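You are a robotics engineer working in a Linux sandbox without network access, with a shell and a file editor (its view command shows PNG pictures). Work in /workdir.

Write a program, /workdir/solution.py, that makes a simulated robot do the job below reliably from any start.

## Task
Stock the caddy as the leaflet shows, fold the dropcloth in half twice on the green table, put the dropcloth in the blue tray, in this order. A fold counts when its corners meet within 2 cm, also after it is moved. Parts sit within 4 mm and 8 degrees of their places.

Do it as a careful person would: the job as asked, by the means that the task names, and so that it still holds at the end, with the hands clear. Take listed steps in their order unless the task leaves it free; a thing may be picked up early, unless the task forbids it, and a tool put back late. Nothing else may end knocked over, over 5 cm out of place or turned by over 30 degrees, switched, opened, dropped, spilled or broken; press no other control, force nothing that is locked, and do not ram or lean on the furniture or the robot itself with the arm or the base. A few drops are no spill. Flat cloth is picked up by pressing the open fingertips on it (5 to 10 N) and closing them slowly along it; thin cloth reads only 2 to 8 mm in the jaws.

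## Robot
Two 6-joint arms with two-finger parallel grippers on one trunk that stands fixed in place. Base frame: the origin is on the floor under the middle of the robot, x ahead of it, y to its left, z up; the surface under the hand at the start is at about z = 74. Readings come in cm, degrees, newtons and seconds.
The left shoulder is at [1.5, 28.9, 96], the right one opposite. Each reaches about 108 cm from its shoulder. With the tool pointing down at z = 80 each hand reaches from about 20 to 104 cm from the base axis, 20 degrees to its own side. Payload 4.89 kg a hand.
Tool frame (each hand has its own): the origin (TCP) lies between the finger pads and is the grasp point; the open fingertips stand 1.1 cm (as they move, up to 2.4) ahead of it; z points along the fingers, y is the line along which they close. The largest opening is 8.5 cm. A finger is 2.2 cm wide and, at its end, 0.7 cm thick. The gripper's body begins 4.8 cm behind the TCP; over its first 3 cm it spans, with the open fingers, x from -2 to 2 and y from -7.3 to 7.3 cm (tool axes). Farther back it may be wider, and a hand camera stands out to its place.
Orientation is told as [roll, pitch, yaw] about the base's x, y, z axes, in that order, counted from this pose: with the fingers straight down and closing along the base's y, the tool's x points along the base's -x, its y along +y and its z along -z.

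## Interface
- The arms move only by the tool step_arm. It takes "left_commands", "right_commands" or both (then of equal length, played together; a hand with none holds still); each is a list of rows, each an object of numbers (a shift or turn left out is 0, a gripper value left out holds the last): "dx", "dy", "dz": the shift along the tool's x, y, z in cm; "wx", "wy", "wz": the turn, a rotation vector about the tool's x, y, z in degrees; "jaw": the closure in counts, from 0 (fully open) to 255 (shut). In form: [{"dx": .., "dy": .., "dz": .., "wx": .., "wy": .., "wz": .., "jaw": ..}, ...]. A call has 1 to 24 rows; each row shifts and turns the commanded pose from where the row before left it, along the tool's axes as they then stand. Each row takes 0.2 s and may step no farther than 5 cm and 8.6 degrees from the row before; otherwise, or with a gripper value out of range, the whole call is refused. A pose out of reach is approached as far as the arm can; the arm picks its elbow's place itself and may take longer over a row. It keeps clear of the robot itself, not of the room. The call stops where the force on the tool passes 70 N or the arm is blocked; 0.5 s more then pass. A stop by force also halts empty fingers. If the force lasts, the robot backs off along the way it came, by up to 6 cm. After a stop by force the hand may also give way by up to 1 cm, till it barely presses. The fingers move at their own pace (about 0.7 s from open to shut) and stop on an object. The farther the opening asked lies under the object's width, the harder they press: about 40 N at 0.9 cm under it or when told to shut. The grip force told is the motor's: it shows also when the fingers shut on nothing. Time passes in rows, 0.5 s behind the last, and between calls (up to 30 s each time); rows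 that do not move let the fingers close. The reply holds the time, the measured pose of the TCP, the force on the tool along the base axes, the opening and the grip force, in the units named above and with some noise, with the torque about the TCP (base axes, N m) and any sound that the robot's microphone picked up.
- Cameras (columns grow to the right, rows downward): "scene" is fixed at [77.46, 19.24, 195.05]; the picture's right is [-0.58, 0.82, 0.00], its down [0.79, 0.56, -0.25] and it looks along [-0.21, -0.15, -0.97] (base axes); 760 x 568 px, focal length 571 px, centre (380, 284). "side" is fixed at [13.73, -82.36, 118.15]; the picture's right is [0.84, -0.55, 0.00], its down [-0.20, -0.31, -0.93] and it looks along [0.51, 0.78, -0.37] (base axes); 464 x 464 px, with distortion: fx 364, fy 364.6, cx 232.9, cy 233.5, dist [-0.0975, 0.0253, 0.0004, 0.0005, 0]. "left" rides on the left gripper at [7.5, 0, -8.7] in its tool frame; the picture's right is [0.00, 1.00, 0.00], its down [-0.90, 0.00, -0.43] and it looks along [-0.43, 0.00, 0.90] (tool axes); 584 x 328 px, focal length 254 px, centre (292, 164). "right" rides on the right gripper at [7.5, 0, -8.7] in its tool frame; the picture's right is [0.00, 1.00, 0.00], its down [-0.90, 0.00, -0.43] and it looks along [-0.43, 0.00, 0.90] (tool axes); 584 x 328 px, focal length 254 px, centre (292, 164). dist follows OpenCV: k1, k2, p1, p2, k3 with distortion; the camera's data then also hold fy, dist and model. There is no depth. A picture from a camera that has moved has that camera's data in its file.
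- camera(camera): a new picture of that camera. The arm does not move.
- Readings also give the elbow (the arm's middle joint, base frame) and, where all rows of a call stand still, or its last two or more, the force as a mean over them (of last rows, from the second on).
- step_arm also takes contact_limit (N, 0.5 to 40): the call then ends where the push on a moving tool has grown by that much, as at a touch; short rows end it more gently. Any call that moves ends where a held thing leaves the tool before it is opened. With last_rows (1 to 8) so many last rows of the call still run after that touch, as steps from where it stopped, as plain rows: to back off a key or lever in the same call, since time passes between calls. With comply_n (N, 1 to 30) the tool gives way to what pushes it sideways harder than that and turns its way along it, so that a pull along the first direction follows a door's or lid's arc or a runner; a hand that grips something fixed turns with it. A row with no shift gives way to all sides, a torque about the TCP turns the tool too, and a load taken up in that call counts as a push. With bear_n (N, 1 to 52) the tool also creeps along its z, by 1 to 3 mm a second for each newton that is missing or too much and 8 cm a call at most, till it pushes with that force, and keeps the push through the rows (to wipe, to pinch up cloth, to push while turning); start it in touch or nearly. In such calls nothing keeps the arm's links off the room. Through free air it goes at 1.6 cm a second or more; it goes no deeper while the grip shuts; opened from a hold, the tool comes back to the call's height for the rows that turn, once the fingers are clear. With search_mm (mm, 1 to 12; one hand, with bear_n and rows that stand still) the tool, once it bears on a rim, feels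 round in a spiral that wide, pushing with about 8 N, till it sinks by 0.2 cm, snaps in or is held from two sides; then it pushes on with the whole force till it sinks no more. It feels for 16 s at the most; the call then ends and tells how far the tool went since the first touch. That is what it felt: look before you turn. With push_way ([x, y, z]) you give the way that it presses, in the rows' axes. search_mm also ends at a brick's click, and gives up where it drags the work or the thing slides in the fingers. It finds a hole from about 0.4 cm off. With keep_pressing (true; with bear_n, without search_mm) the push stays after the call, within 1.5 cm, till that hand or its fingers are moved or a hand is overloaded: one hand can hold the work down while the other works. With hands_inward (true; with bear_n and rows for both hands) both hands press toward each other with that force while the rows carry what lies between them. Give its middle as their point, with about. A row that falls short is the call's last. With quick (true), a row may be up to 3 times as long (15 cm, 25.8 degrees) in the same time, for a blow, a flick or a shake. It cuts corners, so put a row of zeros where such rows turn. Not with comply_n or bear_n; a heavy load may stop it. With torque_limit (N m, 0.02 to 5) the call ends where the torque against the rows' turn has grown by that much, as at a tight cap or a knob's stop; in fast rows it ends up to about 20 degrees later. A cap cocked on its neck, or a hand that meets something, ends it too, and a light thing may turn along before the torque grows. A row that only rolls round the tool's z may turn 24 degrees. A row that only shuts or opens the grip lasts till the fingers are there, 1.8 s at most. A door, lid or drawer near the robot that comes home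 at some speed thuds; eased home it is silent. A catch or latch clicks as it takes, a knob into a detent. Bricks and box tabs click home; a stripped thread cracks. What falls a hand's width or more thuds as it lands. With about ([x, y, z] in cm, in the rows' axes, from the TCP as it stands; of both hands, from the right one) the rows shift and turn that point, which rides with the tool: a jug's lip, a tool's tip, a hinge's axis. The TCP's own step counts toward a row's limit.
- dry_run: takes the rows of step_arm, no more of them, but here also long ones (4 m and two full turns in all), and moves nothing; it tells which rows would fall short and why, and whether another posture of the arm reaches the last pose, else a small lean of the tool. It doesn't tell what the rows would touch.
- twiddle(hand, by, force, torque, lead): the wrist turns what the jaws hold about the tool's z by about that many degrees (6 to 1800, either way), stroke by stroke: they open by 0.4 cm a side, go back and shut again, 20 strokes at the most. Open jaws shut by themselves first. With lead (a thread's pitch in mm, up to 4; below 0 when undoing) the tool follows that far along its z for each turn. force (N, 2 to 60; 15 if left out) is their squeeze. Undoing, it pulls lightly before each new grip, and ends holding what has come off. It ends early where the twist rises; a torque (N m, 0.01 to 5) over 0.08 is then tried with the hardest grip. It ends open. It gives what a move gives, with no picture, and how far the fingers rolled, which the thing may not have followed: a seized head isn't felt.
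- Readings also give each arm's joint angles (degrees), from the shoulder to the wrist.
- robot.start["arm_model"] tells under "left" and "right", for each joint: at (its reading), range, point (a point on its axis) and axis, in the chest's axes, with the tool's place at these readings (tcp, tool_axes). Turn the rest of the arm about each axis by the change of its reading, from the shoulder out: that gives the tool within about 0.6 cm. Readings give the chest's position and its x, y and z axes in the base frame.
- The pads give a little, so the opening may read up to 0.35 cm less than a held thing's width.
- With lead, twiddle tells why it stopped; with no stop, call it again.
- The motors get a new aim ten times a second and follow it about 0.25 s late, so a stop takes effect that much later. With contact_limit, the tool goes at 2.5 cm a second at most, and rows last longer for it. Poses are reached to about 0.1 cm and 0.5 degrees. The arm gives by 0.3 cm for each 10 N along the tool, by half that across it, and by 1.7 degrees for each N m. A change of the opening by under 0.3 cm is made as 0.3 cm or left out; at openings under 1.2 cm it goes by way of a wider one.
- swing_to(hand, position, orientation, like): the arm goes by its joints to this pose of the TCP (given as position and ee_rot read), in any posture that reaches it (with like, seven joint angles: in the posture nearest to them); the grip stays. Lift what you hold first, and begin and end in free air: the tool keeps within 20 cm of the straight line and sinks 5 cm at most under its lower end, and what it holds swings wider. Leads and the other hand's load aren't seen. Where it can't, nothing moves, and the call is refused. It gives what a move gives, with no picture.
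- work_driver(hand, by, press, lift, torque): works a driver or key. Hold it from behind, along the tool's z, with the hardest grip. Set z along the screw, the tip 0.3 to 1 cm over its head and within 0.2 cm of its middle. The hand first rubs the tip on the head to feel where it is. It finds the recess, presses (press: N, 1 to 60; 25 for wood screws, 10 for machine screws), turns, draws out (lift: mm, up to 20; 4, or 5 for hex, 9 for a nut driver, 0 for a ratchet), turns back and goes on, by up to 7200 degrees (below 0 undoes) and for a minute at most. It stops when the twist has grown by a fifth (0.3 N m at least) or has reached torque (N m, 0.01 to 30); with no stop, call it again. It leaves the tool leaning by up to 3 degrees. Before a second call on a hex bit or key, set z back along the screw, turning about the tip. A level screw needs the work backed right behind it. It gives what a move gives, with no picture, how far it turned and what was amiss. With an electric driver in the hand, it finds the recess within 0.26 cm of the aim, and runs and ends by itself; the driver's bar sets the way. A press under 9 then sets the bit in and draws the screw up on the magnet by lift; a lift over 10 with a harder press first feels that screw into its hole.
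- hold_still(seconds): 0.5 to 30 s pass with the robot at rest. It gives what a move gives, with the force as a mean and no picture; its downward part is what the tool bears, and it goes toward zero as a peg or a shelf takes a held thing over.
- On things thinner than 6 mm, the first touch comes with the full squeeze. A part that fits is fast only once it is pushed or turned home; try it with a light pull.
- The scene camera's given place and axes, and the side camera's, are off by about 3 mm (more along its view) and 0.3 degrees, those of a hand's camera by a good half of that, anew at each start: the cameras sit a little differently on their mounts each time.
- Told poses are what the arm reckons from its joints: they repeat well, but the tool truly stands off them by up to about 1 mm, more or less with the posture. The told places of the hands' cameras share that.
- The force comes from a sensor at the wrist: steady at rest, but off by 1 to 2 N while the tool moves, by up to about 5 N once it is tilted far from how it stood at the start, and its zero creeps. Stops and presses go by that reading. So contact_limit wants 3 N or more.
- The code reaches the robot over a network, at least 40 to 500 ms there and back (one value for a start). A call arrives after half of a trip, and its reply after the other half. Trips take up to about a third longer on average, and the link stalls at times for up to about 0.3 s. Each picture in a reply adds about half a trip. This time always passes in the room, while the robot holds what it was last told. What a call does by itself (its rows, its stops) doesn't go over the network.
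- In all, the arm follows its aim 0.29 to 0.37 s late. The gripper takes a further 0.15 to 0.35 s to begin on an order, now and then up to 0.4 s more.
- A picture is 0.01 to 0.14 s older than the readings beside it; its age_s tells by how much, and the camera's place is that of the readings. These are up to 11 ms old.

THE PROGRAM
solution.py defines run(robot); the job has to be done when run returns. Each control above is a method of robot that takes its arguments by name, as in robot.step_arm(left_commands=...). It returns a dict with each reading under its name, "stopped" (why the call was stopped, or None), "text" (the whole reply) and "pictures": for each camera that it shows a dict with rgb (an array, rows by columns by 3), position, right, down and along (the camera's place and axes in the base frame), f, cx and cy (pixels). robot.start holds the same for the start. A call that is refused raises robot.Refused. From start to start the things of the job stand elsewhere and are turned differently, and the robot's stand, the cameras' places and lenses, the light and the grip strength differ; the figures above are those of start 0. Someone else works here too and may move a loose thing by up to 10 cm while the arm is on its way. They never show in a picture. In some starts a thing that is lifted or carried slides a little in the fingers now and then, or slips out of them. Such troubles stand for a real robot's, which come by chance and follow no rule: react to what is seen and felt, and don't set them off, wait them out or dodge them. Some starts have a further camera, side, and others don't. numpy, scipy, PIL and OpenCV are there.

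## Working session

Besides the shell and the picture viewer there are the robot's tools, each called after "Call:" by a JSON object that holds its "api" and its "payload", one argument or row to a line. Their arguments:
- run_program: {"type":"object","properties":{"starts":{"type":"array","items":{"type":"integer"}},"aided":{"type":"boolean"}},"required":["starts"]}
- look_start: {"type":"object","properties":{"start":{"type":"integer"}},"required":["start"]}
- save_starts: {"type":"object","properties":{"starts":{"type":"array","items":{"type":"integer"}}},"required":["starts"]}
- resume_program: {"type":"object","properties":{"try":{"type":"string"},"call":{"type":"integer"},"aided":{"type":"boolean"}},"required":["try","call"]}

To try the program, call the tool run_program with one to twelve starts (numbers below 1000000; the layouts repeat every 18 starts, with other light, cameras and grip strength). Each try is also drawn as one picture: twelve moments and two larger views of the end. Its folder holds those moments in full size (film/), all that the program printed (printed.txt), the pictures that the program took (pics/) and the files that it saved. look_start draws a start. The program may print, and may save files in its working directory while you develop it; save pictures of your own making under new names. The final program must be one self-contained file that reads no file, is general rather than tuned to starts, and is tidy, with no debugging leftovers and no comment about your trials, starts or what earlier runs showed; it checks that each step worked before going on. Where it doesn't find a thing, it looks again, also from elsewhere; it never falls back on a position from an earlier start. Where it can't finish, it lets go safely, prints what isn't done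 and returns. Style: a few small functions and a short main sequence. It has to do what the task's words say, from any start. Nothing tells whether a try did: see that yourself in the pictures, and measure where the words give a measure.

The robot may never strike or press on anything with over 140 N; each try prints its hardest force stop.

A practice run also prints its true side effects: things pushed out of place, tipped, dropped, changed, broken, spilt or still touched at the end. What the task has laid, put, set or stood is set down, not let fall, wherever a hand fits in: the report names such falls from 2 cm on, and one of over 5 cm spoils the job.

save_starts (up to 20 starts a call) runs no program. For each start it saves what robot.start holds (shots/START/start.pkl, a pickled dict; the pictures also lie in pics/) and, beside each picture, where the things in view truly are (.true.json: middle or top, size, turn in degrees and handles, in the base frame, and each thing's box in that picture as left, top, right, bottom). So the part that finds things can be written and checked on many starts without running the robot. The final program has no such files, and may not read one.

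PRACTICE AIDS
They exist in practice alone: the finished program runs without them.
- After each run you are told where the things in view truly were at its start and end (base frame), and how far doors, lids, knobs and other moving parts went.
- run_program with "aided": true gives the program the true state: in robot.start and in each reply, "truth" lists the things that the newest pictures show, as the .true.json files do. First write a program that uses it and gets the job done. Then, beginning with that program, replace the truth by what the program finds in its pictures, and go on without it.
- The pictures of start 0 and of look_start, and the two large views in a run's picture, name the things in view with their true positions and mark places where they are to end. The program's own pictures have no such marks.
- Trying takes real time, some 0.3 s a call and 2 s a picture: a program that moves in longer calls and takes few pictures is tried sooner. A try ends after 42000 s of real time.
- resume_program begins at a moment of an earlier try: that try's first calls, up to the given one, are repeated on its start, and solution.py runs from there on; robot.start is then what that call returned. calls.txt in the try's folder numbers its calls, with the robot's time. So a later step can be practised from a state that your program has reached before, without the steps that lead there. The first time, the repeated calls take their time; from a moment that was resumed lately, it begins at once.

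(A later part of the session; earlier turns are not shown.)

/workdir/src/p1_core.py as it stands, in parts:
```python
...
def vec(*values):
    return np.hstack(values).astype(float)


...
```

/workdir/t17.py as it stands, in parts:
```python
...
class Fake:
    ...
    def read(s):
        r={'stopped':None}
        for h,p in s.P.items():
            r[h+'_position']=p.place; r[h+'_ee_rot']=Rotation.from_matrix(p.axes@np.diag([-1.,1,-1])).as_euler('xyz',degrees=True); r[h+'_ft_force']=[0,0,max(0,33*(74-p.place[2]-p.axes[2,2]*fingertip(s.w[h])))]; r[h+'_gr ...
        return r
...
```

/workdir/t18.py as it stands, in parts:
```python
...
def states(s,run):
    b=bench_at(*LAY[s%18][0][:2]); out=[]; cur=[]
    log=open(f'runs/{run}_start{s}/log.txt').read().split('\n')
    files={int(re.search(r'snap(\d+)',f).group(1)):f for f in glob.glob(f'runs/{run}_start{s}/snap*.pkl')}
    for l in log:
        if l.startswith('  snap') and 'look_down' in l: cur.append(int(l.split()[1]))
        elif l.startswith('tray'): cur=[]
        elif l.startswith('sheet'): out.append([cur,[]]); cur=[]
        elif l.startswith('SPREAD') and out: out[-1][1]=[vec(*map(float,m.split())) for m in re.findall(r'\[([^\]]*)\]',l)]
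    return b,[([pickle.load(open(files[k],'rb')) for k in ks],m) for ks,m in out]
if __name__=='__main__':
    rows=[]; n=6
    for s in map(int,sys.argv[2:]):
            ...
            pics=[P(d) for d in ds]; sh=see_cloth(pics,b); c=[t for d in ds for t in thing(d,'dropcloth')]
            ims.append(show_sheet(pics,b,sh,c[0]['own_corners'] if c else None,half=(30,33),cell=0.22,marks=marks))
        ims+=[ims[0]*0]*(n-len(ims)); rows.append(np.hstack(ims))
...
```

Call:
{"api": "run_program", "payload": {
  "starts": [42,43,44,45,46,47,48,49,50,51,52,53],
  "aided": true
}}

```text
start 42: the program ran to its end; ended at 992 s after 725 calls; force stops 0; side effects: none; picture: runs/014_start42/film.png
truly, at the start (base frame, cm): sage sample pot middle [79.0, -34.2, 76.9], turned -96.0 degrees; brick sample pot middle [78.4, -3.1, 76.9], turned -39.0 degrees; slate sample pot middle [68.1, -28.6, 76.9], turned 62.0 degrees; trim sample pot middle [81.2, -13.4, 76.9], turned 123.0 degrees; mini roller sleeve middle [69.1, -48.5, 79.0], turned -9.0 degrees; mini roller sleeve middle [67.7, -38.9, 79.0], turned 109.0 degrees; painter tape roll middle [80.8, -24.0, 75.8], turned 98.0 degrees; wall filler bottle middle [86.0, -41.3, 79.0], turned -22.0 degrees; sanding block middle [77.9, -47.1, 77.3], turned -83.0 degrees; dropcloth middle [64.2, 5.4, 76.4], its own corners [[59.7, 8.9, 74.1], [66.9, -7.6, 76.5], [63.9, 8.5, 82.3], [66.5, 20.8, 74.1]], 17% lying open; green table top [75.5, 10.0, 74.0], turned -90.0 degrees; blue tray top [72.7, 48.2, 74.4], turned -84.0 degrees; paint caddy middle [54.0, -33.0, 77.0], turned -90.0 degrees; blue tray middle [72.7, 48.2, 76.0], turned -84.0 degrees; leaflet middle [100.2, -30.0, 97.3], turned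 -90.0 degrees
truly, at the end (base frame, cm): sage sample pot middle [49.3, -23.4, 77.8], turned -97.0 degrees; brick sample pot middle [49.3, -29.8, 77.8], turned -2.0 degrees; slate sample pot middle [49.3, -36.2, 77.8], turned 102.0 degrees; trim sample pot middle [49.4, -42.6, 77.8], turned 163.0 degrees; mini roller sleeve middle [54.9, -23.2, 79.9], turned -9.0 degrees; mini roller sleeve middle [60.7, -23.2, 79.9], turned 109.0 degrees; painter tape roll middle [58.0, -32.8, 76.7], turned 33.0 degrees; wall filler bottle middle [57.9, -32.9, 79.9], turned -21.0 degrees; sanding block middle [57.8, -42.9, 78.2], turned -90.0 degrees; dropcloth middle [51.0, 7.2, 75.1], its own corners [[48.8, 19.3, 79.0], [47.9, -13.4, 75.1], [59.0, -17.3, 75.0], [54.8, 25.1, 74.1]], 38% lying open; green table top [75.5, 10.0, 74.0], turned -90.0 degrees; blue tray top [72.7, 48.2, 74.4], turned -84.0 degrees; paint caddy middle [54.0, -33.0, 77.0], turned -90.0 degrees; blue tray middle [72.7, 48.2, 76.0], turned -84.0 degrees
EXC fold1 the cloth could not be opened

start 43: the program ran to its end; ended at 409 s after 285 calls; force stops 0; side effects: none; picture: runs/014_start43/film.png
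truly, at the start (base frame, cm): sage sample pot middle [53.9, -34.7, 76.9], turned -87.0 degrees; brick sample pot middle [47.2, -5.5, 76.9], turned 150.0 degrees; slate sample pot middle [69.9, -31.8, 76.9], turned 130.0 degrees; trim sample pot middle [60.9, -41.4, 76.9], turned -78.0 degrees; mini roller sleeve middle [62.0, -32.3, 79.0], turned -13.0 degrees; mini roller sleeve middle [56.8, -49.6, 79.0], turned 111.0 degrees; painter tape roll middle [70.4, -16.1, 75.8], turned 178.0 degrees; wall filler bottle middle [54.9, -23.3, 79.0], turned 124.0 degrees; sanding block middle [69.8, -45.7, 77.3], turned -129.0 degrees; dropcloth middle [48.6, 9.1, 76.5], its own corners [[45.1, 13.0, 74.1], [47.5, -2.9, 77.7], [48.5, 14.0, 80.9], [53.7, 24.7, 74.1]], 16% lying open; green table top [60.5, 10.0, 74.0], turned -90.0 degrees; blue tray top [48.4, 49.5, 74.4], turned -73.0 degrees; paint caddy middle [39.0, -33.0, 77.0], turned -90.0 degrees; leaflet middle [84.4, -30.7, 97.3], turned -90.0 degrees
truly, at the end (base frame, cm): sage sample pot middle [34.4, -23.4, 77.8], turned -86.0 degrees; brick sample pot middle [34.3, -29.8, 77.8], turned -175.0 degrees; slate sample pot middle [34.5, -36.2, 77.8], turned 90.0 degrees; trim sample pot middle [34.5, -42.6, 77.8], turned -117.0 degrees; mini roller sleeve middle [45.7, -23.2, 79.9], turned -14.0 degrees; mini roller sleeve middle [39.9, -23.2, 79.9], turned 110.0 degrees; painter tape roll middle [43.2, -32.9, 76.7], turned 139.0 degrees; wall filler bottle middle [43.0, -33.0, 79.9], turned 124.0 degrees; sanding block middle [42.9, -43.0, 78.2], turned -90.0 degrees; dropcloth middle [48.6, 9.1, 76.5], its own corners [[45.1, 13.0, 74.1], [47.6, -3.1, 77.6], [48.6, 14.0, 80.9], [53.7, 24.7, 74.1]],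 16% lying open; green table top [60.5, 10.0, 74.0], turned -90.0 degrees; blue tray top [48.4, 49.5, 74.4], turned -73.0 degrees; paint caddy middle [39.0, -33.0, 77.0], turned -90.0 degrees; blue tray middle [48.4, 49.5, 76.0], turned -73.0 degrees
EXC tray the blue tray was not found

start 44: the program ran to its end; ended at 767 s after 774 calls; force stops 0; side effects: none; picture: runs/014_start44/film.png
truly, at the start (base frame, cm): sage sample pot middle [63.4, -37.1, 76.9], turned -67.0 degrees; brick sample pot middle [77.5, -9.2, 76.9], turned -4.0 degrees; slate sample pot middle [65.4, -47.1, 76.9], turned 88.0 degrees; trim sample pot middle [62.7, -20.6, 76.9], turned -111.0 degrees; mini roller sleeve middle [66.2, -13.8, 79.0], turned -23.0 degrees; mini roller sleeve middle [78.0, -40.9, 79.0], turned 105.0 degrees; painter tape roll middle [77.5, -27.7, 75.8], turned 73.0 degrees; wall filler bottle middle [71.2, -39.6, 79.0], turned 113.0 degrees; sanding block middle [78.0, -48.0, 77.3], turned -96.0 degrees; dropcloth middle [64.4, 9.6, 76.4], its own corners [[58.7, 11.7, 74.1], [70.2, -2.4, 76.2], [65.0, 10.1, 82.3], [61.6, 25.0, 74.1]], 18% lying open; green table top [70.5, 10.0, 74.0], turned -90.0 degrees; blue tray top [63.5, 52.2, 74.4], turned -113.0 degrees; leaflet middle [95.2, -30.0, 97.3], turned -90.0 degrees; paint caddy middle [49.0, -33.0, 77.0], turned -90.0 degrees
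truly, at the end (base frame, cm): sage sample pot middle [44.3, -23.4, 77.8], turned -67.0 degrees; brick sample pot middle [44.5, -29.9, 77.8], turned 34.0 degrees; slate sample pot middle [44.3, -36.2, 77.8], turned 48.0 degrees; trim sample pot middle [44.4, -42.6, 77.8], turned -151.0 degrees; mini roller sleeve middle [55.7, -23.2, 79.9], turned -24.0 degrees; mini roller sleeve middle [50.0, -23.1, 79.9], turned 105.0 degrees; painter tape roll middle [53.0, -33.1, 76.7], turned 73.0 degrees; wall filler bottle middle [53.0, -33.0, 79.9], turned 113.0 degrees; sanding block middle [52.9, -43.0, 78.2], turned -90.0 degrees; dropcloth middle [46.4, 5.7, 75.2], its own corners [[62.9, 18.5, 74.8], [38.9, -13.9, 74.1], [50.2, -9.1, 74.1], [38.6, 33.1, 74.1]], 41% lying open; green table top [70.5, 10.0, 74.0], turned -90.0 degrees; blue tray top [63.5, 52.2, 74.4], turned -113.0 degrees; paint caddy middle [49.0, -33.0, 77.0], turned -90.0 degrees; blue tray middle [63.5, 52.2, 76.0], turned -113.0 degrees
EXC fold1 the cloth could not be opened

start 45: the program ran to its end; ended at 333 s after 366 calls; force stops 0; side effects: none; picture: runs/014_start45/film.png
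truly, at the start (base frame, cm): sage sample pot middle [63.9, -44.5, 76.9], turned -82.0 degrees; brick sample pot middle [62.7, -25.7, 76.9], turned -73.0 degrees; slate sample pot middle [77.9, -40.7, 76.9], turned -144.0 degrees; trim sample pot middle [62.5, -36.9, 76.9], turned -89.0 degrees; mini roller sleeve middle [56.3, -20.1, 79.0], turned -177.0 degrees; mini roller sleeve middle [71.1, -41.9, 79.0], turned 88.0 degrees; painter tape roll middle [75.5, -26.8, 75.8], turned 81.0 degrees; wall filler bottle middle [64.9, -53.0, 79.0], turned -131.0 degrees; sanding block middle [80.3, -51.8, 77.3], turned -87.0 degrees; dropcloth middle [57.1, 9.8, 76.6], its own corners [[53.9, 14.6, 74.1], [57.0, -3.5, 75.8], [60.6, 13.6, 81.4], [60.2, 24.1, 74.1]], 16% lying open; green table top [70.5, 5.0, 74.0], turned -90.0 degrees; blue tray top [56.4, 42.6, 74.4], turned -79.0 degrees; paint caddy middle [49.0, -38.0, 77.0], turned -90.0 degrees; leaflet middle [95.2, -35.0, 97.3], turned -90.0 degrees
truly, at the end (base frame, cm): sage sample pot middle [44.4, -28.4, 77.8], turned -81.0 degrees; brick sample pot middle [44.4, -34.8, 77.8], turned -32.0 degrees; slate sample pot middle [44.5, -41.1, 77.8], turned 177.0 degrees; trim sample pot middle [44.4, -47.6, 77.8], turned -129.0 degrees; mini roller sleeve middle [55.7, -28.2, 79.9], turned -176.0 degrees; mini roller sleeve middle [50.0, -28.2, 79.9], turned 89.0 degrees; painter tape roll middle [52.9, -37.9, 76.7], turned 120.0 degrees; wall filler bottle middle [53.0, -37.9, 79.9], turned -135.0 degrees; sanding block middle [52.8, -47.9, 78.2], turned -90.0 degrees; dropcloth middle [57.1, 9.8, 76.6], its own corners [[53.9, 14.6, 74.1], [57.0, -3.5, 75.8], [60.6, 13.6, 81.4], [60.2, 24.1, 74.1]],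 16% lying open; green table top [70.5, 5.0, 74.0], turned -90.0 degrees; blue tray top [56.4, 42.6, 74.4], turned -79.0 degrees; leaflet middle [95.2, -35.0, 97.3], turned -90.0 degrees
sample pot: stopped in row 7 (right hand): the held thing left the tool; the commanded pose is now the measured one
opening the cloth: there is no way to do it within reach
opening the cloth: there is no way to do it within reach
opening the cloth: there is no way to do it within reach
opening the cloth: there is no way to do it within reach
opening the cloth: there is no way to do it within reach
opening the cloth: there is no way to do it within reach
opening the cloth: there is no way to do it within reach
opening the cloth: there is no way to do it within reach
opening the cloth: there is no way to do it within reach
EXC fold1 the cloth could not be opened

start 46: the program ran to its end; ended at 951 s after 788 calls; force stops 0; side effects: none; picture: runs/014_start46/film.png
truly, at the start (base frame, cm): sage sample pot middle [83.5, -36.1, 76.9], turned 153.0 degrees; brick sample pot middle [68.6, -10.1, 76.9], turned -163.0 degrees; slate sample pot middle [71.2, -48.7, 76.9], turned -86.0 degrees; trim sample pot middle [67.7, -24.3, 76.9], turned 96.0 degrees; mini roller sleeve middle [81.5, -26.4, 79.0], turned -78.0 degrees; mini roller sleeve middle [70.7, -42.5, 79.0], turned -163.0 degrees; painter tape roll middle [80.5, -14.7, 75.8], turned -16.0 degrees; wall filler bottle middle [86.0, -42.9, 79.0], turned -107.0 degrees; sanding block middle [78.7, -55.6, 77.3], turned -99.0 degrees; dropcloth middle [62.7, 3.1, 76.7], its own corners [[57.6, 5.8, 74.1], [66.3, -9.1, 77.0], [58.5, 1.2, 80.3], [58.3, 16.8, 74.1]], 15% lying open; green table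 top [75.5, 5.0, 74.0], turned -90.0 degrees; blue tray top [62.4, 39.1, 74.4], turned -73.0 degrees; paint caddy middle [54.0, -38.0, 77.0], turned -90.0 degrees; blue tray middle [62.4, 39.1, 76.0], turned -73.0 degrees
truly, at the end (base frame, cm): sage sample pot middle [49.3, -28.4, 77.8], turned 153.0 degrees; brick sample pot middle [49.4, -34.9, 77.8], turned -124.0 degrees; slate sample pot middle [49.3, -41.1, 77.8], turned -125.0 degrees; trim sample pot middle [49.3, -47.6, 77.8], turned 56.0 degrees; mini roller sleeve middle [60.7, -28.2, 79.9], turned -75.0 degrees; mini roller sleeve middle [54.9, -28.2, 79.9], turned -110.0 degrees; painter tape roll middle [58.1, -38.1, 76.7], turned -13.0 degrees; wall filler bottle middle [57.8, -38.0, 79.9], turned -107.0 degrees; sanding block middle [57.7, -48.0, 78.2], turned -90.0 degrees; dropcloth middle [53.1, 0.8, 75.3], its own corners [[55.8, -14.9, 75.3], [49.5, 19.1, 74.3], [60.3, 25.0, 74.1], [59.4, -13.0, 74.1]], 30% lying open; green table top [75.5, 5.0, 74.0], turned -90.0 degrees; blue tray top [62.4, 39.1, 74.4], turned -73.0 degrees; paint caddy middle [54.0, -38.0, 77.0], turned -90.0 degrees; blue tray middle [62.4, 39.1, 76.0], turned -73.0 degrees
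EXC fold1 the cloth could not be opened

start 47: the program ran to its end; ended at 591 s after 586 calls; force stops 0; side effects: none; picture: runs/014_start47/film.png
truly, at the start (base frame, cm): sage sample pot middle [70.1, -3.1, 76.9], turned 97.0 degrees; brick sample pot middle [53.9, -14.8, 76.9], turned 37.0 degrees; slate sample pot middle [52.0, -50.8, 76.9], turned 92.0 degrees; trim sample pot middle [62.6, -26.1, 76.9], turned -107.0 degrees; mini roller sleeve middle [58.3, -34.5, 79.0], turned 91.0 degrees; mini roller sleeve middle [72.8, -41.5, 79.0], turned 77.0 degrees; painter tape roll middle [68.0, -13.9, 75.8], turned 154.0 degrees; wall filler bottle middle [71.4, -27.3, 79.0], turned -36.0 degrees; sanding block middle [64.8, -43.9, 77.3], turned -35.0 degrees; dropcloth middle [56.8, 16.4, 76.3], its own corners [[50.5, 17.3, 74.1], [64.1, 4.6, 75.8], [55.6, 21.1, 80.0], [51.8, 30.9, 74.1]], 19% lying open; green table top [65.5, 10.0, 74.0], turned -90.0 degrees; blue tray top [63.3, 49.5, 74.4], turned -89.0 degrees; leaflet middle [90.2, -30.0, 97.3], turned -90.0 degrees; paint caddy middle [44.0, -33.0, 77.0], turned -90.0 degrees
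truly, at the end (base frame, cm): sage sample pot middle [39.5, -23.4, 77.8], turned 96.0 degrees; brick sample pot middle [39.4, -29.8, 77.8], turned 59.0 degrees; slate sample pot middle [39.5, -36.2, 77.8], turned 59.0 degrees; trim sample pot middle [39.5, -42.6, 77.8], turned -67.0 degrees; mini roller sleeve middle [50.8, -23.3, 79.9], turned 91.0 degrees; mini roller sleeve middle [45.0, -23.2, 79.9], turned 76.0 degrees; painter tape roll middle [48.1, -33.0, 76.7], turned 116.0 degrees; wall filler bottle middle [48.0, -33.1, 79.9], turned -40.0 degrees; sanding block middle [47.9, -43.0, 78.2], turned -90.0 degrees; dropcloth middle [39.7, 21.4, 75.9], its own corners [[44.0, 21.4, 74.1], [39.1, 25.3, 74.3], [40.6, 22.2, 74.1], [37.9, 22.6, 78.3]], 16% lying open; green table top [65.5, 10.0, 74.0], turned -90.0 degrees; blue tray top [63.3, 49.5, 74.4], turned -89.0 degrees
opening the cloth: there is no way to do it within reach
opening the cloth: there is no way to do it within reach
opening the cloth: there is no way to do it within reach
EXC fold1 the cloth could not be opened

start 48: the program ran to its end; ended at 748 s after 833 calls; force stops 0; side effects: none; picture: runs/014_start48/film.png
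truly, at the start (base frame, cm): sage sample pot middle [68.0, -45.7, 76.9], turned -83.0 degrees; brick sample pot middle [58.9, -24.9, 76.9], turned 162.0 degrees; slate sample pot middle [67.9, -58.6, 76.9], turned 162.0 degrees; trim sample pot middle [75.9, -20.7, 76.9], turned -85.0 degrees; mini roller sleeve middle [78.1, -48.9, 79.0], turned -22.0 degrees; mini roller sleeve middle [85.8, -42.2, 79.0], turned -23.0 degrees; painter tape roll middle [74.4, -32.1, 75.8], turned -138.0 degrees; wall filler bottle middle [87.1, -54.5, 79.0], turned 5.0 degrees; sanding block middle [84.2, -61.6, 77.3], turned -102.0 degrees; dropcloth middle [60.7, -3.6, 76.3], its own corners [[55.5, -0.4, 74.1], [64.1, -16.4, 75.8], [62.9, 1.3, 80.8], [59.6, 11.6, 74.1]], 19% lying open; green table top [75.5, -5.0, 74.0], turned -90.0 degrees; blue tray top [61.5, 36.6, 74.4], turned -90.0 degrees; paint caddy middle [54.0, -48.0, 77.0], turned -90.0 degrees; leaflet middle [100.2, -45.0, 97.3], turned -90.0 degrees; blue tray middle [61.5, 36.6, 76.0], turned -90.0 degrees
truly, at the end (base frame, cm): sage sample pot middle [49.3, -38.4, 77.8], turned -83.0 degrees; brick sample pot middle [49.3, -44.9, 77.8], turned -171.0 degrees; slate sample pot middle [49.3, -51.2, 77.8], turned 109.0 degrees; trim sample pot middle [49.2, -57.6, 77.8], turned -125.0 degrees; mini roller sleeve middle [54.8, -38.2, 79.9], turned -20.0 degrees; mini roller sleeve middle [60.7, -38.2, 79.9], turned -23.0 degrees; painter tape roll middle [58.0, -47.9, 76.7], turned -173.0 degrees; wall filler bottle middle [57.8, -48.0, 79.9], turned 7.0 degrees; sanding block middle [57.7, -58.0, 78.2], turned -90.0 degrees; dropcloth middle [50.7, -7.7, 75.0], its own corners [[68.3, 7.5, 74.1],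 [45.8, -26.0, 79.9], [61.4, -26.2, 74.1], [43.4, 16.5, 74.1]], 43% lying open; green table top [75.5, -5.0, 74.0], turned -90.0 degrees; blue tray top [61.5, 36.6, 74.4], turned -90.0 degrees; paint caddy middle [53.9, -48.0, 77.0], turned -90.0 degrees; blue tray middle [61.5, 36.6, 76.0], turned -90.0 degrees
sample pot: stopped in row 7 (right hand): the held thing left the tool; the commanded pose is now the measured one
sample pot: stopped in row 7 (right hand): the held thing left the tool; the commanded pose is now the measured one
opening the cloth: the lower half of the cloth does not lie flat
EXC fold1 the cloth could not be opened

start 49: the program ran to its end; ended at 369 s after 399 calls; force stops 0; side effects: none; picture: runs/014_start49/film.png
truly, at the start (base frame, cm): sage sample pot middle [53.7, -51.2, 76.9], turned -55.0 degrees; brick sample pot middle [55.1, -35.7, 76.9], turned 90.0 degrees; slate sample pot middle [55.7, -62.3, 76.9], turned -66.0 degrees; trim sample pot middle [44.4, -24.2, 76.9], turned 35.0 degrees; mini roller sleeve middle [54.8, -44.6, 79.0], turned -90.0 degrees; mini roller sleeve middle [46.3, -65.0, 79.0], turned 6.0 degrees; painter tape roll middle [69.2, -39.9, 75.8], turned 76.0 degrees; wall filler bottle middle [70.1, -55.3, 79.0], turned 140.0 degrees; sanding block middle [62.5, -56.7, 77.3], turned -10.0 degrees; dropcloth middle [46.6, -7.5, 76.5], its own corners [[41.6, -5.0, 74.1], [50.2, -20.0, 76.9], [43.0, -5.8, 80.5], [43.9, 8.2, 74.1]], 16% lying open; green table top [60.5, -5.0, 74.0], turned -90.0 degrees; blue tray top [55.4, 34.7, 74.4], turned -87.0 degrees; paint caddy middle [39.0, -48.0, 77.0], turned -90.0 degrees
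truly, at the end (base frame, cm): sage sample pot middle [34.2, -38.4, 77.8], turned -55.0 degrees; brick sample pot middle [34.2, -44.9, 77.8], turned 129.0 degrees; slate sample pot middle [34.2, -51.2, 77.8], turned -103.0 degrees; trim sample pot middle [34.3, -57.7, 77.8], turned 75.0 degrees; mini roller sleeve middle [45.6, -38.2, 79.9], turned -92.0 degrees; mini roller sleeve middle [39.8, -38.3, 79.9], turned 14.0 degrees; painter tape roll middle [43.0, -48.0, 76.7], turned 39.0 degrees; wall filler bottle middle [42.7, -48.0, 79.9], turned 139.0 degrees; sanding block middle [42.6, -58.1, 78.2], turned -90.0 degrees; dropcloth middle [35.1, -23.7, 75.5], its own corners [[44.9, -21.0, 74.9], [42.4, -23.9, 74.8], [26.6, -20.5, 74.7], [45.1, -26.2, 74.1]], 18% lying open; green table top [60.5, -5.0, 74.0], turned -90.0 degrees; blue tray top [55.4, 34.7, 74.4], turned -87.0 degrees; paint caddy middle [38.9, -48.0, 77.0], turned -90.0 degrees; blue tray middle [55.4, 34.7, 76.0], turned -87.0 degrees
opening the cloth: there is no way to do it within reach
opening the cloth: there is no way to do it within reach
opening the cloth: there is no way to do it within reach
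opening the cloth: there is no way to do it within reach
opening the cloth: there is no way to do it within reach
opening the cloth: there is no way to do it within reach
opening the cloth: there is no way to do it within reach
EXC fold1 the cloth could not be opened

start 50: the program ran to its end; ended at 927 s after 703 calls; force stops 0; side effects: none; picture: runs/014_start50/film.png
truly, at the start (base frame, cm): sage sample pot middle [64.0, -36.5, 76.9], turned -168.0 degrees; brick sample pot middle [69.7, -6.3, 76.9], turned 108.0 degrees; slate sample pot middle [68.5, -46.7, 76.9], turned -114.0 degrees; trim sample pot middle [50.6, -4.1, 77.0], turned -57.0 degrees; mini roller sleeve middle [72.7, -22.2, 79.0], turned -166.0 degrees; mini roller sleeve middle [73.1, -34.4, 79.0], turned 19.0 degrees; painter tape roll middle [81.6, -24.8, 75.8], turned 88.0 degrees; wall filler bottle middle [80.6, -37.5, 79.0], turned 49.0 degrees; sanding block middle [81.3, -48.1, 77.3], turned 130.0 degrees; dropcloth middle [56.6, 7.1, 76.5], its own corners [[51.0, 8.2, 74.1], [57.1, -4.2, 74.1], [58.3, 15.6, 80.3], [53.5, 22.3, 74.1]], 18% lying open; green table top [70.5, 10.0, 74.0], turned -90.0 degrees; blue tray top [61.6, 54.1, 74.4], turned -95.0 degrees; paint caddy middle [49.0, -33.0, 77.0], turned -90.0 degrees; leaflet middle [95.2, -30.0, 97.3], turned -90.0 degrees
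truly, at the end (base frame, cm): sage sample pot middle [44.3, -23.4, 77.8], turned -168.0 degrees; brick sample pot middle [44.3, -29.8, 77.8], turned 144.0 degrees; slate sample pot middle [44.2, -36.2, 77.8], turned -74.0 degrees; trim sample pot middle [44.4, -42.6, 77.8], turned -97.0 degrees; mini roller sleeve middle [55.7, -23.2, 79.9], turned -165.0 degrees; mini roller sleeve middle [49.9, -23.2, 79.9], turned 17.0 degrees; painter tape roll middle [53.1, -33.1, 76.7], turned 94.0 degrees; wall filler bottle middle [52.9, -33.0, 79.9], turned 49.0 degrees; sanding block middle [52.7, -43.0, 78.2], turned 90.0 degrees; dropcloth middle [59.2, 17.6, 75.2], its own corners [[73.4, 9.1, 74.6], [64.0, 16.7, 78.5], [38.2, 21.7, 74.1], [72.3, 24.2, 76.2]], 31% lying open; green table top [70.5, 10.0, 74.0], turned -90.0 degrees; blue tray top [61.6, 54.1, 74.4], turned -95.0 degrees; paint caddy middle [49.0, -33.0, 77.0], turned -90.0 degrees
EXC fold1 the cloth could not be opened

start 51: the program ran to its end; ended at 494 s after 577 calls; force stops 0; side effects: none; picture: runs/014_start51/film.png
truly, at the start (base frame, cm): sage sample pot middle [53.5, -52.0, 76.9], turned -102.0 degrees; brick sample pot middle [43.7, -21.4, 76.9], turned 145.0 degrees; slate sample pot middle [58.2, -63.5, 76.9], turned 108.0 degrees; trim sample pot middle [52.5, -41.1, 76.9], turned -87.0 degrees; mini roller sleeve middle [61.7, -52.2, 79.0], turned 19.0 degrees; mini roller sleeve middle [69.6, -44.3, 79.0], turned 167.0 degrees; painter tape roll middle [66.5, -28.0, 75.8], turned -4.0 degrees; wall filler bottle middle [46.2, -30.7, 79.0], turned 15.0 degrees; sanding block middle [68.4, -59.4, 77.3], turned 93.0 degrees; dropcloth middle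 [53.8, -5.1, 76.3], its own corners [[47.9, -2.6, 74.1], [58.5, -17.2, 76.6], [57.8, 0.0, 80.8], [51.4, 10.1, 74.1]], 18% lying open; green table top [60.5, -5.0, 74.0], turned -90.0 degrees; blue tray top [58.5, 35.7, 74.4], turned -111.0 degrees; paint caddy middle [39.0, -48.0, 77.0], turned -90.0 degrees; leaflet middle [85.2, -45.0, 97.3], turned -90.0 degrees
truly, at the end (base frame, cm): sage sample pot middle [34.6, -38.5, 77.8], turned -101.0 degrees; brick sample pot middle [34.5, -44.9, 77.8], turned -171.0 degrees; slate sample pot middle [34.5, -51.2, 77.8], turned 68.0 degrees; trim sample pot middle [34.4, -57.8, 77.8], turned -48.0 degrees; mini roller sleeve middle [40.1, -38.3, 79.9], turned 19.0 degrees; mini roller sleeve middle [45.8, -38.2, 79.9], turned 167.0 degrees; painter tape roll middle [43.1, -47.9, 76.7], turned 21.0 degrees; wall filler bottle middle [43.0, -48.0, 79.9], turned 14.0 degrees; sanding block middle [42.9, -58.1, 78.2], turned 90.0 degrees; dropcloth middle [36.1, -7.3, 74.6], its own corners [[32.1, 13.8, 76.9], [33.2, -31.9, 74.3], [51.4, -29.7, 74.1], [38.8, 16.7, 74.1]], 51% lying open; green table top [60.5, -5.0, 74.0], turned -90.0 degrees; blue tray top [58.5, 35.7, 74.4], turned -111.0 degrees
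filler bottle: it was not found
opening the cloth: there is no way to do it within reach
opening the cloth: there is no way to do it within reach
opening the cloth: there is no way to do it within reach
opening the cloth: there is no way to do it within reach
opening the cloth: there is no way to do it within reach
EXC fold1 the cloth could not be opened

start 52: the program ran to its end; ended at 755 s after 729 calls; force stops 0; side effects: none; picture: runs/014_start52/film.png
truly, at the start (base frame, cm): sage sample pot middle [77.9, -35.4, 76.9], turned 81.0 degrees; brick sample pot middle [60.9, -20.0, 76.9], turned -135.0 degrees; slate sample pot middle [58.2, -53.2, 76.9], turned -73.0 degrees; trim sample pot middle [58.5, -34.0, 76.9], turned -88.0 degrees; mini roller sleeve middle [64.7, -33.6, 79.0], turned 10.0 degrees; mini roller sleeve middle [62.2, -44.2, 79.0], turned 53.0 degrees; painter tape roll middle [73.5, -19.2, 75.8], turned -45.0 degrees; wall filler bottle middle [72.3, -45.4, 79.0], turned -125.0 degrees; sanding block middle [74.5, -52.6, 77.3], turned -96.0 degrees; dropcloth middle [57.4, 9.1, 76.3], its own corners [[52.7, 13.0, 74.1], [60.1, -3.6, 75.5], [59.4, 13.4, 79.8], [61.6, 23.8, 74.1]], 18% lying open; green table top [65.5, 5.0, 74.0], turned -90.0 degrees; blue tray top [63.0, 45.2, 74.4], turned -84.0 degrees; leaflet middle [90.2, -35.0, 97.3], turned -90.0 degrees; paint caddy middle [44.0, -38.0, 77.0], turned -90.0 degrees
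truly, at the end (base frame, cm): sage sample pot middle [39.4, -28.4, 77.8], turned 81.0 degrees; brick sample pot middle [39.4, -34.9, 77.8], turned -94.0 degrees; slate sample pot middle [39.3, -41.2, 77.8], turned -113.0 degrees; trim sample pot middle [39.3, -47.6, 77.8], turned -128.0 degrees; mini roller sleeve middle [45.0, -28.2, 79.9], turned 10.0 degrees; mini roller sleeve middle [50.7, -28.2, 79.9], turned 53.0 degrees; painter tape roll middle [48.2, -38.0, 76.7], turned -88.0 degrees; wall filler bottle middle [47.9, -38.1, 79.9], turned -124.0 degrees; sanding block middle [47.7, -48.0, 78.2], turned -90.0 degrees; dropcloth middle [36.7, 6.5, 75.5], its own corners [[38.3, -9.2, 80.4], [39.3, 22.6, 74.9], [31.8, 10.5, 74.5], [34.9, -14.1, 76.0]], 23% lying open; green table top [65.5, 5.0, 74.0], turned -90.0 degrees; blue tray top [63.0, 45.2, 74.4], turned -84.0 degrees; paint caddy middle [44.0, -38.0, 77.0], turned -90.0 degrees; blue tray middle [63.0, 45.2, 76.0], turned -84.0 degrees
EXC fold1 the cloth could not be opened

start 53: the program ran to its end; ended at 364 s after 384 calls; force stops 0; side effects: none; picture: runs/014_start53/film.png
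truly, at the start (base frame, cm): sage sample pot middle [62.3, -37.1, 76.9], turned -108.0 degrees; brick sample pot middle [59.0, -16.2, 76.9], turned 1.0 degrees; slate sample pot middle [58.0, -47.0, 76.9], turned -56.0 degrees; trim sample pot middle [63.5, -6.4, 76.9], turned -137.0 degrees; mini roller sleeve middle [47.5, -8.3, 79.0], turned -155.0 degrees; mini roller sleeve middle [65.8, -29.8, 79.0], turned 153.0 degrees; painter tape roll middle [75.7, -23.6, 75.8], turned 97.0 degrees; wall filler bottle middle [75.5, -37.7, 79.0], turned 92.0 degrees; sanding block middle [68.0, -46.2, 77.3], turned -106.0 degrees; dropcloth middle [56.8, 5.4, 76.2], its own corners [[51.3, 7.4, 74.1], [59.5, -6.2, 75.8], [61.0, 9.8, 81.5], [53.0, 20.1, 74.1]], 17% lying open; green table top [65.5, 10.0, 74.0], turned -90.0 degrees; blue tray top [65.5, 53.4, 74.4], turned -88.0 degrees; leaflet middle [90.2, -30.0, 97.3], turned -90.0 degrees; paint caddy middle [44.0, -33.0, 77.0], turned -90.0 degrees
truly, at the end (base frame, cm): sage sample pot middle [60.9, -28.8, 76.2], turned -39.0 degrees; brick sample pot middle [59.0, -16.2, 76.9], turned 1.0 degrees; slate sample pot middle [58.0, -47.0, 76.9], turned -56.0 degrees; trim sample pot middle [63.5, -6.4, 76.9], turned -137.0 degrees; mini roller sleeve middle [50.7, -23.2, 79.9], turned -156.0 degrees; mini roller sleeve middle [44.9, -23.2, 79.9], turned 153.0 degrees; painter tape roll middle [48.1, -32.9, 76.7], turned 64.0 degrees; wall filler bottle middle [48.0, -33.0, 79.9], turned 92.0 degrees; sanding block middle [47.8, -43.0, 78.2], turned -90.0 degrees; dropcloth middle [56.8, 5.4, 76.2], its own corners [[51.3, 7.4, 74.1], [59.5, -6.2, 75.8], [61.0, 9.8, 81.5], [53.0, 20.1, 74.1]], 17% lying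 open; green table top [65.5, 10.0, 74.0], turned -90.0 degrees; blue tray top [65.5, 53.4, 74.4], turned -88.0 degrees; leaflet middle [90.2, -30.0, 97.3], turned -90.0 degrees
sample pot: stopped in row 5 (right hand): the held thing left the tool; the commanded pose is now the measured one
sample pot: it was not found
sample pot: it was not found
sample pot: it was not found
sample pot: it was not found
sample pot: it was not found
sample pot: it was not found
EXC stock the sample pot is not in the caddy
opening the cloth: there is no way to do it within reach
opening the cloth: there is no way to do it within reach
opening the cloth: there is no way to do it within reach
opening the cloth: there is no way to do it within reach
opening the cloth: there is no way to do it within reach
opening the cloth: there is no way to do it within reach
opening the cloth: there is no way to do it within reach
opening the cloth: there is no way to do it within reach
opening the cloth: there is no way to do it within reach
EXC fold1 the cloth could not be opened
```

```bash
cd /workdir
python3 - <<'E'
s=open('t18.py').read()
s=s.replace("rows=[]; n=6","rows=[]; n=7").replace("half=(30,33),cell=0.22","half=(27,32),cell=0.25")
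s=s.replace("[vec(*map(float,m.split())) for m in re.findall(r'\\[([^\\]]*)\\]',l)]","[vec(*map(float,m.split())) for m in re.findall(r'\\[([^\\]]*)\\]',l)][:2]").replace("l.startswith('SPREAD')","l.startswith(('SPREAD','FOLD1'))")
open('t18.py','w').write(s)
E
python3 t18.py 014 42 44 46 47 48 50 52; for s in 42 44 46 48 50 52; do echo $s; grep -E "^(PINCH|TAUT)" runs/014_start$s/log.txt | sed -E 's/\[[^]]*\] //g' | paste - - | sed -E 's/ [0-9.]+\)/)/g; s/PINCH//; s/\tTAUT//' | tr '\n' '|'; echo; done
```

```text
42
 ((l 0.25) (r 0.19)) 37.54 0.28 0.19| ((l 0.12) (r 0.19)) 32.37 0.09 0.19| ((l 0.00) (r 0.40)) 21.18 0.00 0.37| ((l 0.31) (r 0.25)) 42.66 0.31 0.25| ((l 0.00) (r 0.25)) 21.54 0.00 0.25| ((l 0.19) (r 0.15)) 42.78 0.25 0.15| ((l 0.00) (r 0.25)) 32.53 0.00 0.25| ((l 0.25) (r 0.19)) 49.95 0.25 0.19| ((l 0.40) (r 0.25)) 32.54 0.40 0.25|
44
 ((l 0.24) (r 0.20)) 37.28 0.24 0.20| ((l 0.00) (r 0.24)) 31.44 0.00 0.24| ((l 0.20) (r 0.29)) 46.34 0.20 0.29| ((l 0.11) (r 0.33)) 20.70 0.00 0.33| ((l 0.15) (r 0.20)) 46.86 0.20 0.20| ((l 0.15) (r 0.29)) 23.65 0.00 0.29| ((l 0.24) (r 0.20)) 41.39 0.24 0.20| ((l 0.24) (r 0.00)) 24.04 0.24 0.00| ((l 0.24) (r 0.40)) 47.61 0.24 0.33|
46
 ((l 0.20) (r 0.25)) 36.54 0.20 0.25| ((l 0.00) (r 0.15)) 33.05 0.00 0.15| ((l 0.20) (r 0.25)) 38.76 0.20 0.25| ((l 0.15) (r 0.00)) 37.25 0.15 0.00| ((l 0.00) (r 0.25)) 33.34 0.00 0.25| ((l 0.28) (r 0.40)) 33.12 0.28 0.40| ((l 0.20) (r 0.33)) 26.08 0.20 0.33| ((l 0.20) (r 0.15)) 42.81 0.15 0.12| ((l 0.20) (r 0.20)) 43.82 0.20 0.20|
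48
 ((l 0.23) (r 0.29)) 36.98 0.23 0.29| ((l 0.16) (r 0.31)) 41.36 0.13 0.31| ((l 0.23) (r 0.44)) 52.03 0.23 0.44| ((l 0.21) (r 0.23)) 46.84 0.21 0.23| ((l 0.23) (r 0.21)) 23.78 0.23 0.23| ((l 0.23) (r 0.16))	PINCH ((l 0.23) (r 0.31))|TAUT 46.03 0.23 0.31	 ((l 0.23) (r 0.13))|TAUT 38.53 0.23 0.00	 ((l 0.23) (r 0.23))|TAUT 44.90 0.23 0.23	|
50
 ((l 0.29) (r 1.24)) 37.69 0.29 1.20| ((l 0.40) (r 0.00)) 24.29 0.40 0.00| ((l 0.48) (r 0.20)) 34.43 0.40 0.20| ((l 0.24) (r 0.00)) 30.86 0.24 0.00| ((l 0.36) (r 0.24)) 44.02 0.36 0.24| ((l 0.24) (r 0.24)) 41.60 0.24 0.24| ((l 0.00) (r 0.00))	PINCH ((l 0.32) (r 0.20))|TAUT 43.88 0.32 0.20	 ((l 0.20) (r 0.00))|TAUT 19.66 0.16 0.00	|
52
 ((l 0.29) (r 0.21)) 35.43 0.29 0.21| ((l 0.13) (r 0.23)) 46.41 0.13 0.23| ((l 0.00) (r 0.47)) 18.71 0.00 0.44| ((l 0.23) (r 0.23)) 37.88 0.23 0.23| ((l 0.39) (r 0.29)) 34.22 0.39 0.29| ((l 0.21) (r 0.00)) 34.12 0.21 0.00| ((l 0.29) (r 0.36)) 40.06 0.31 0.36| ((l 0.44) (r 0.39)) 37.22 0.44 0.39| ((l 0.36) (r 0.44)) 29.58 0.36 0.44|
```

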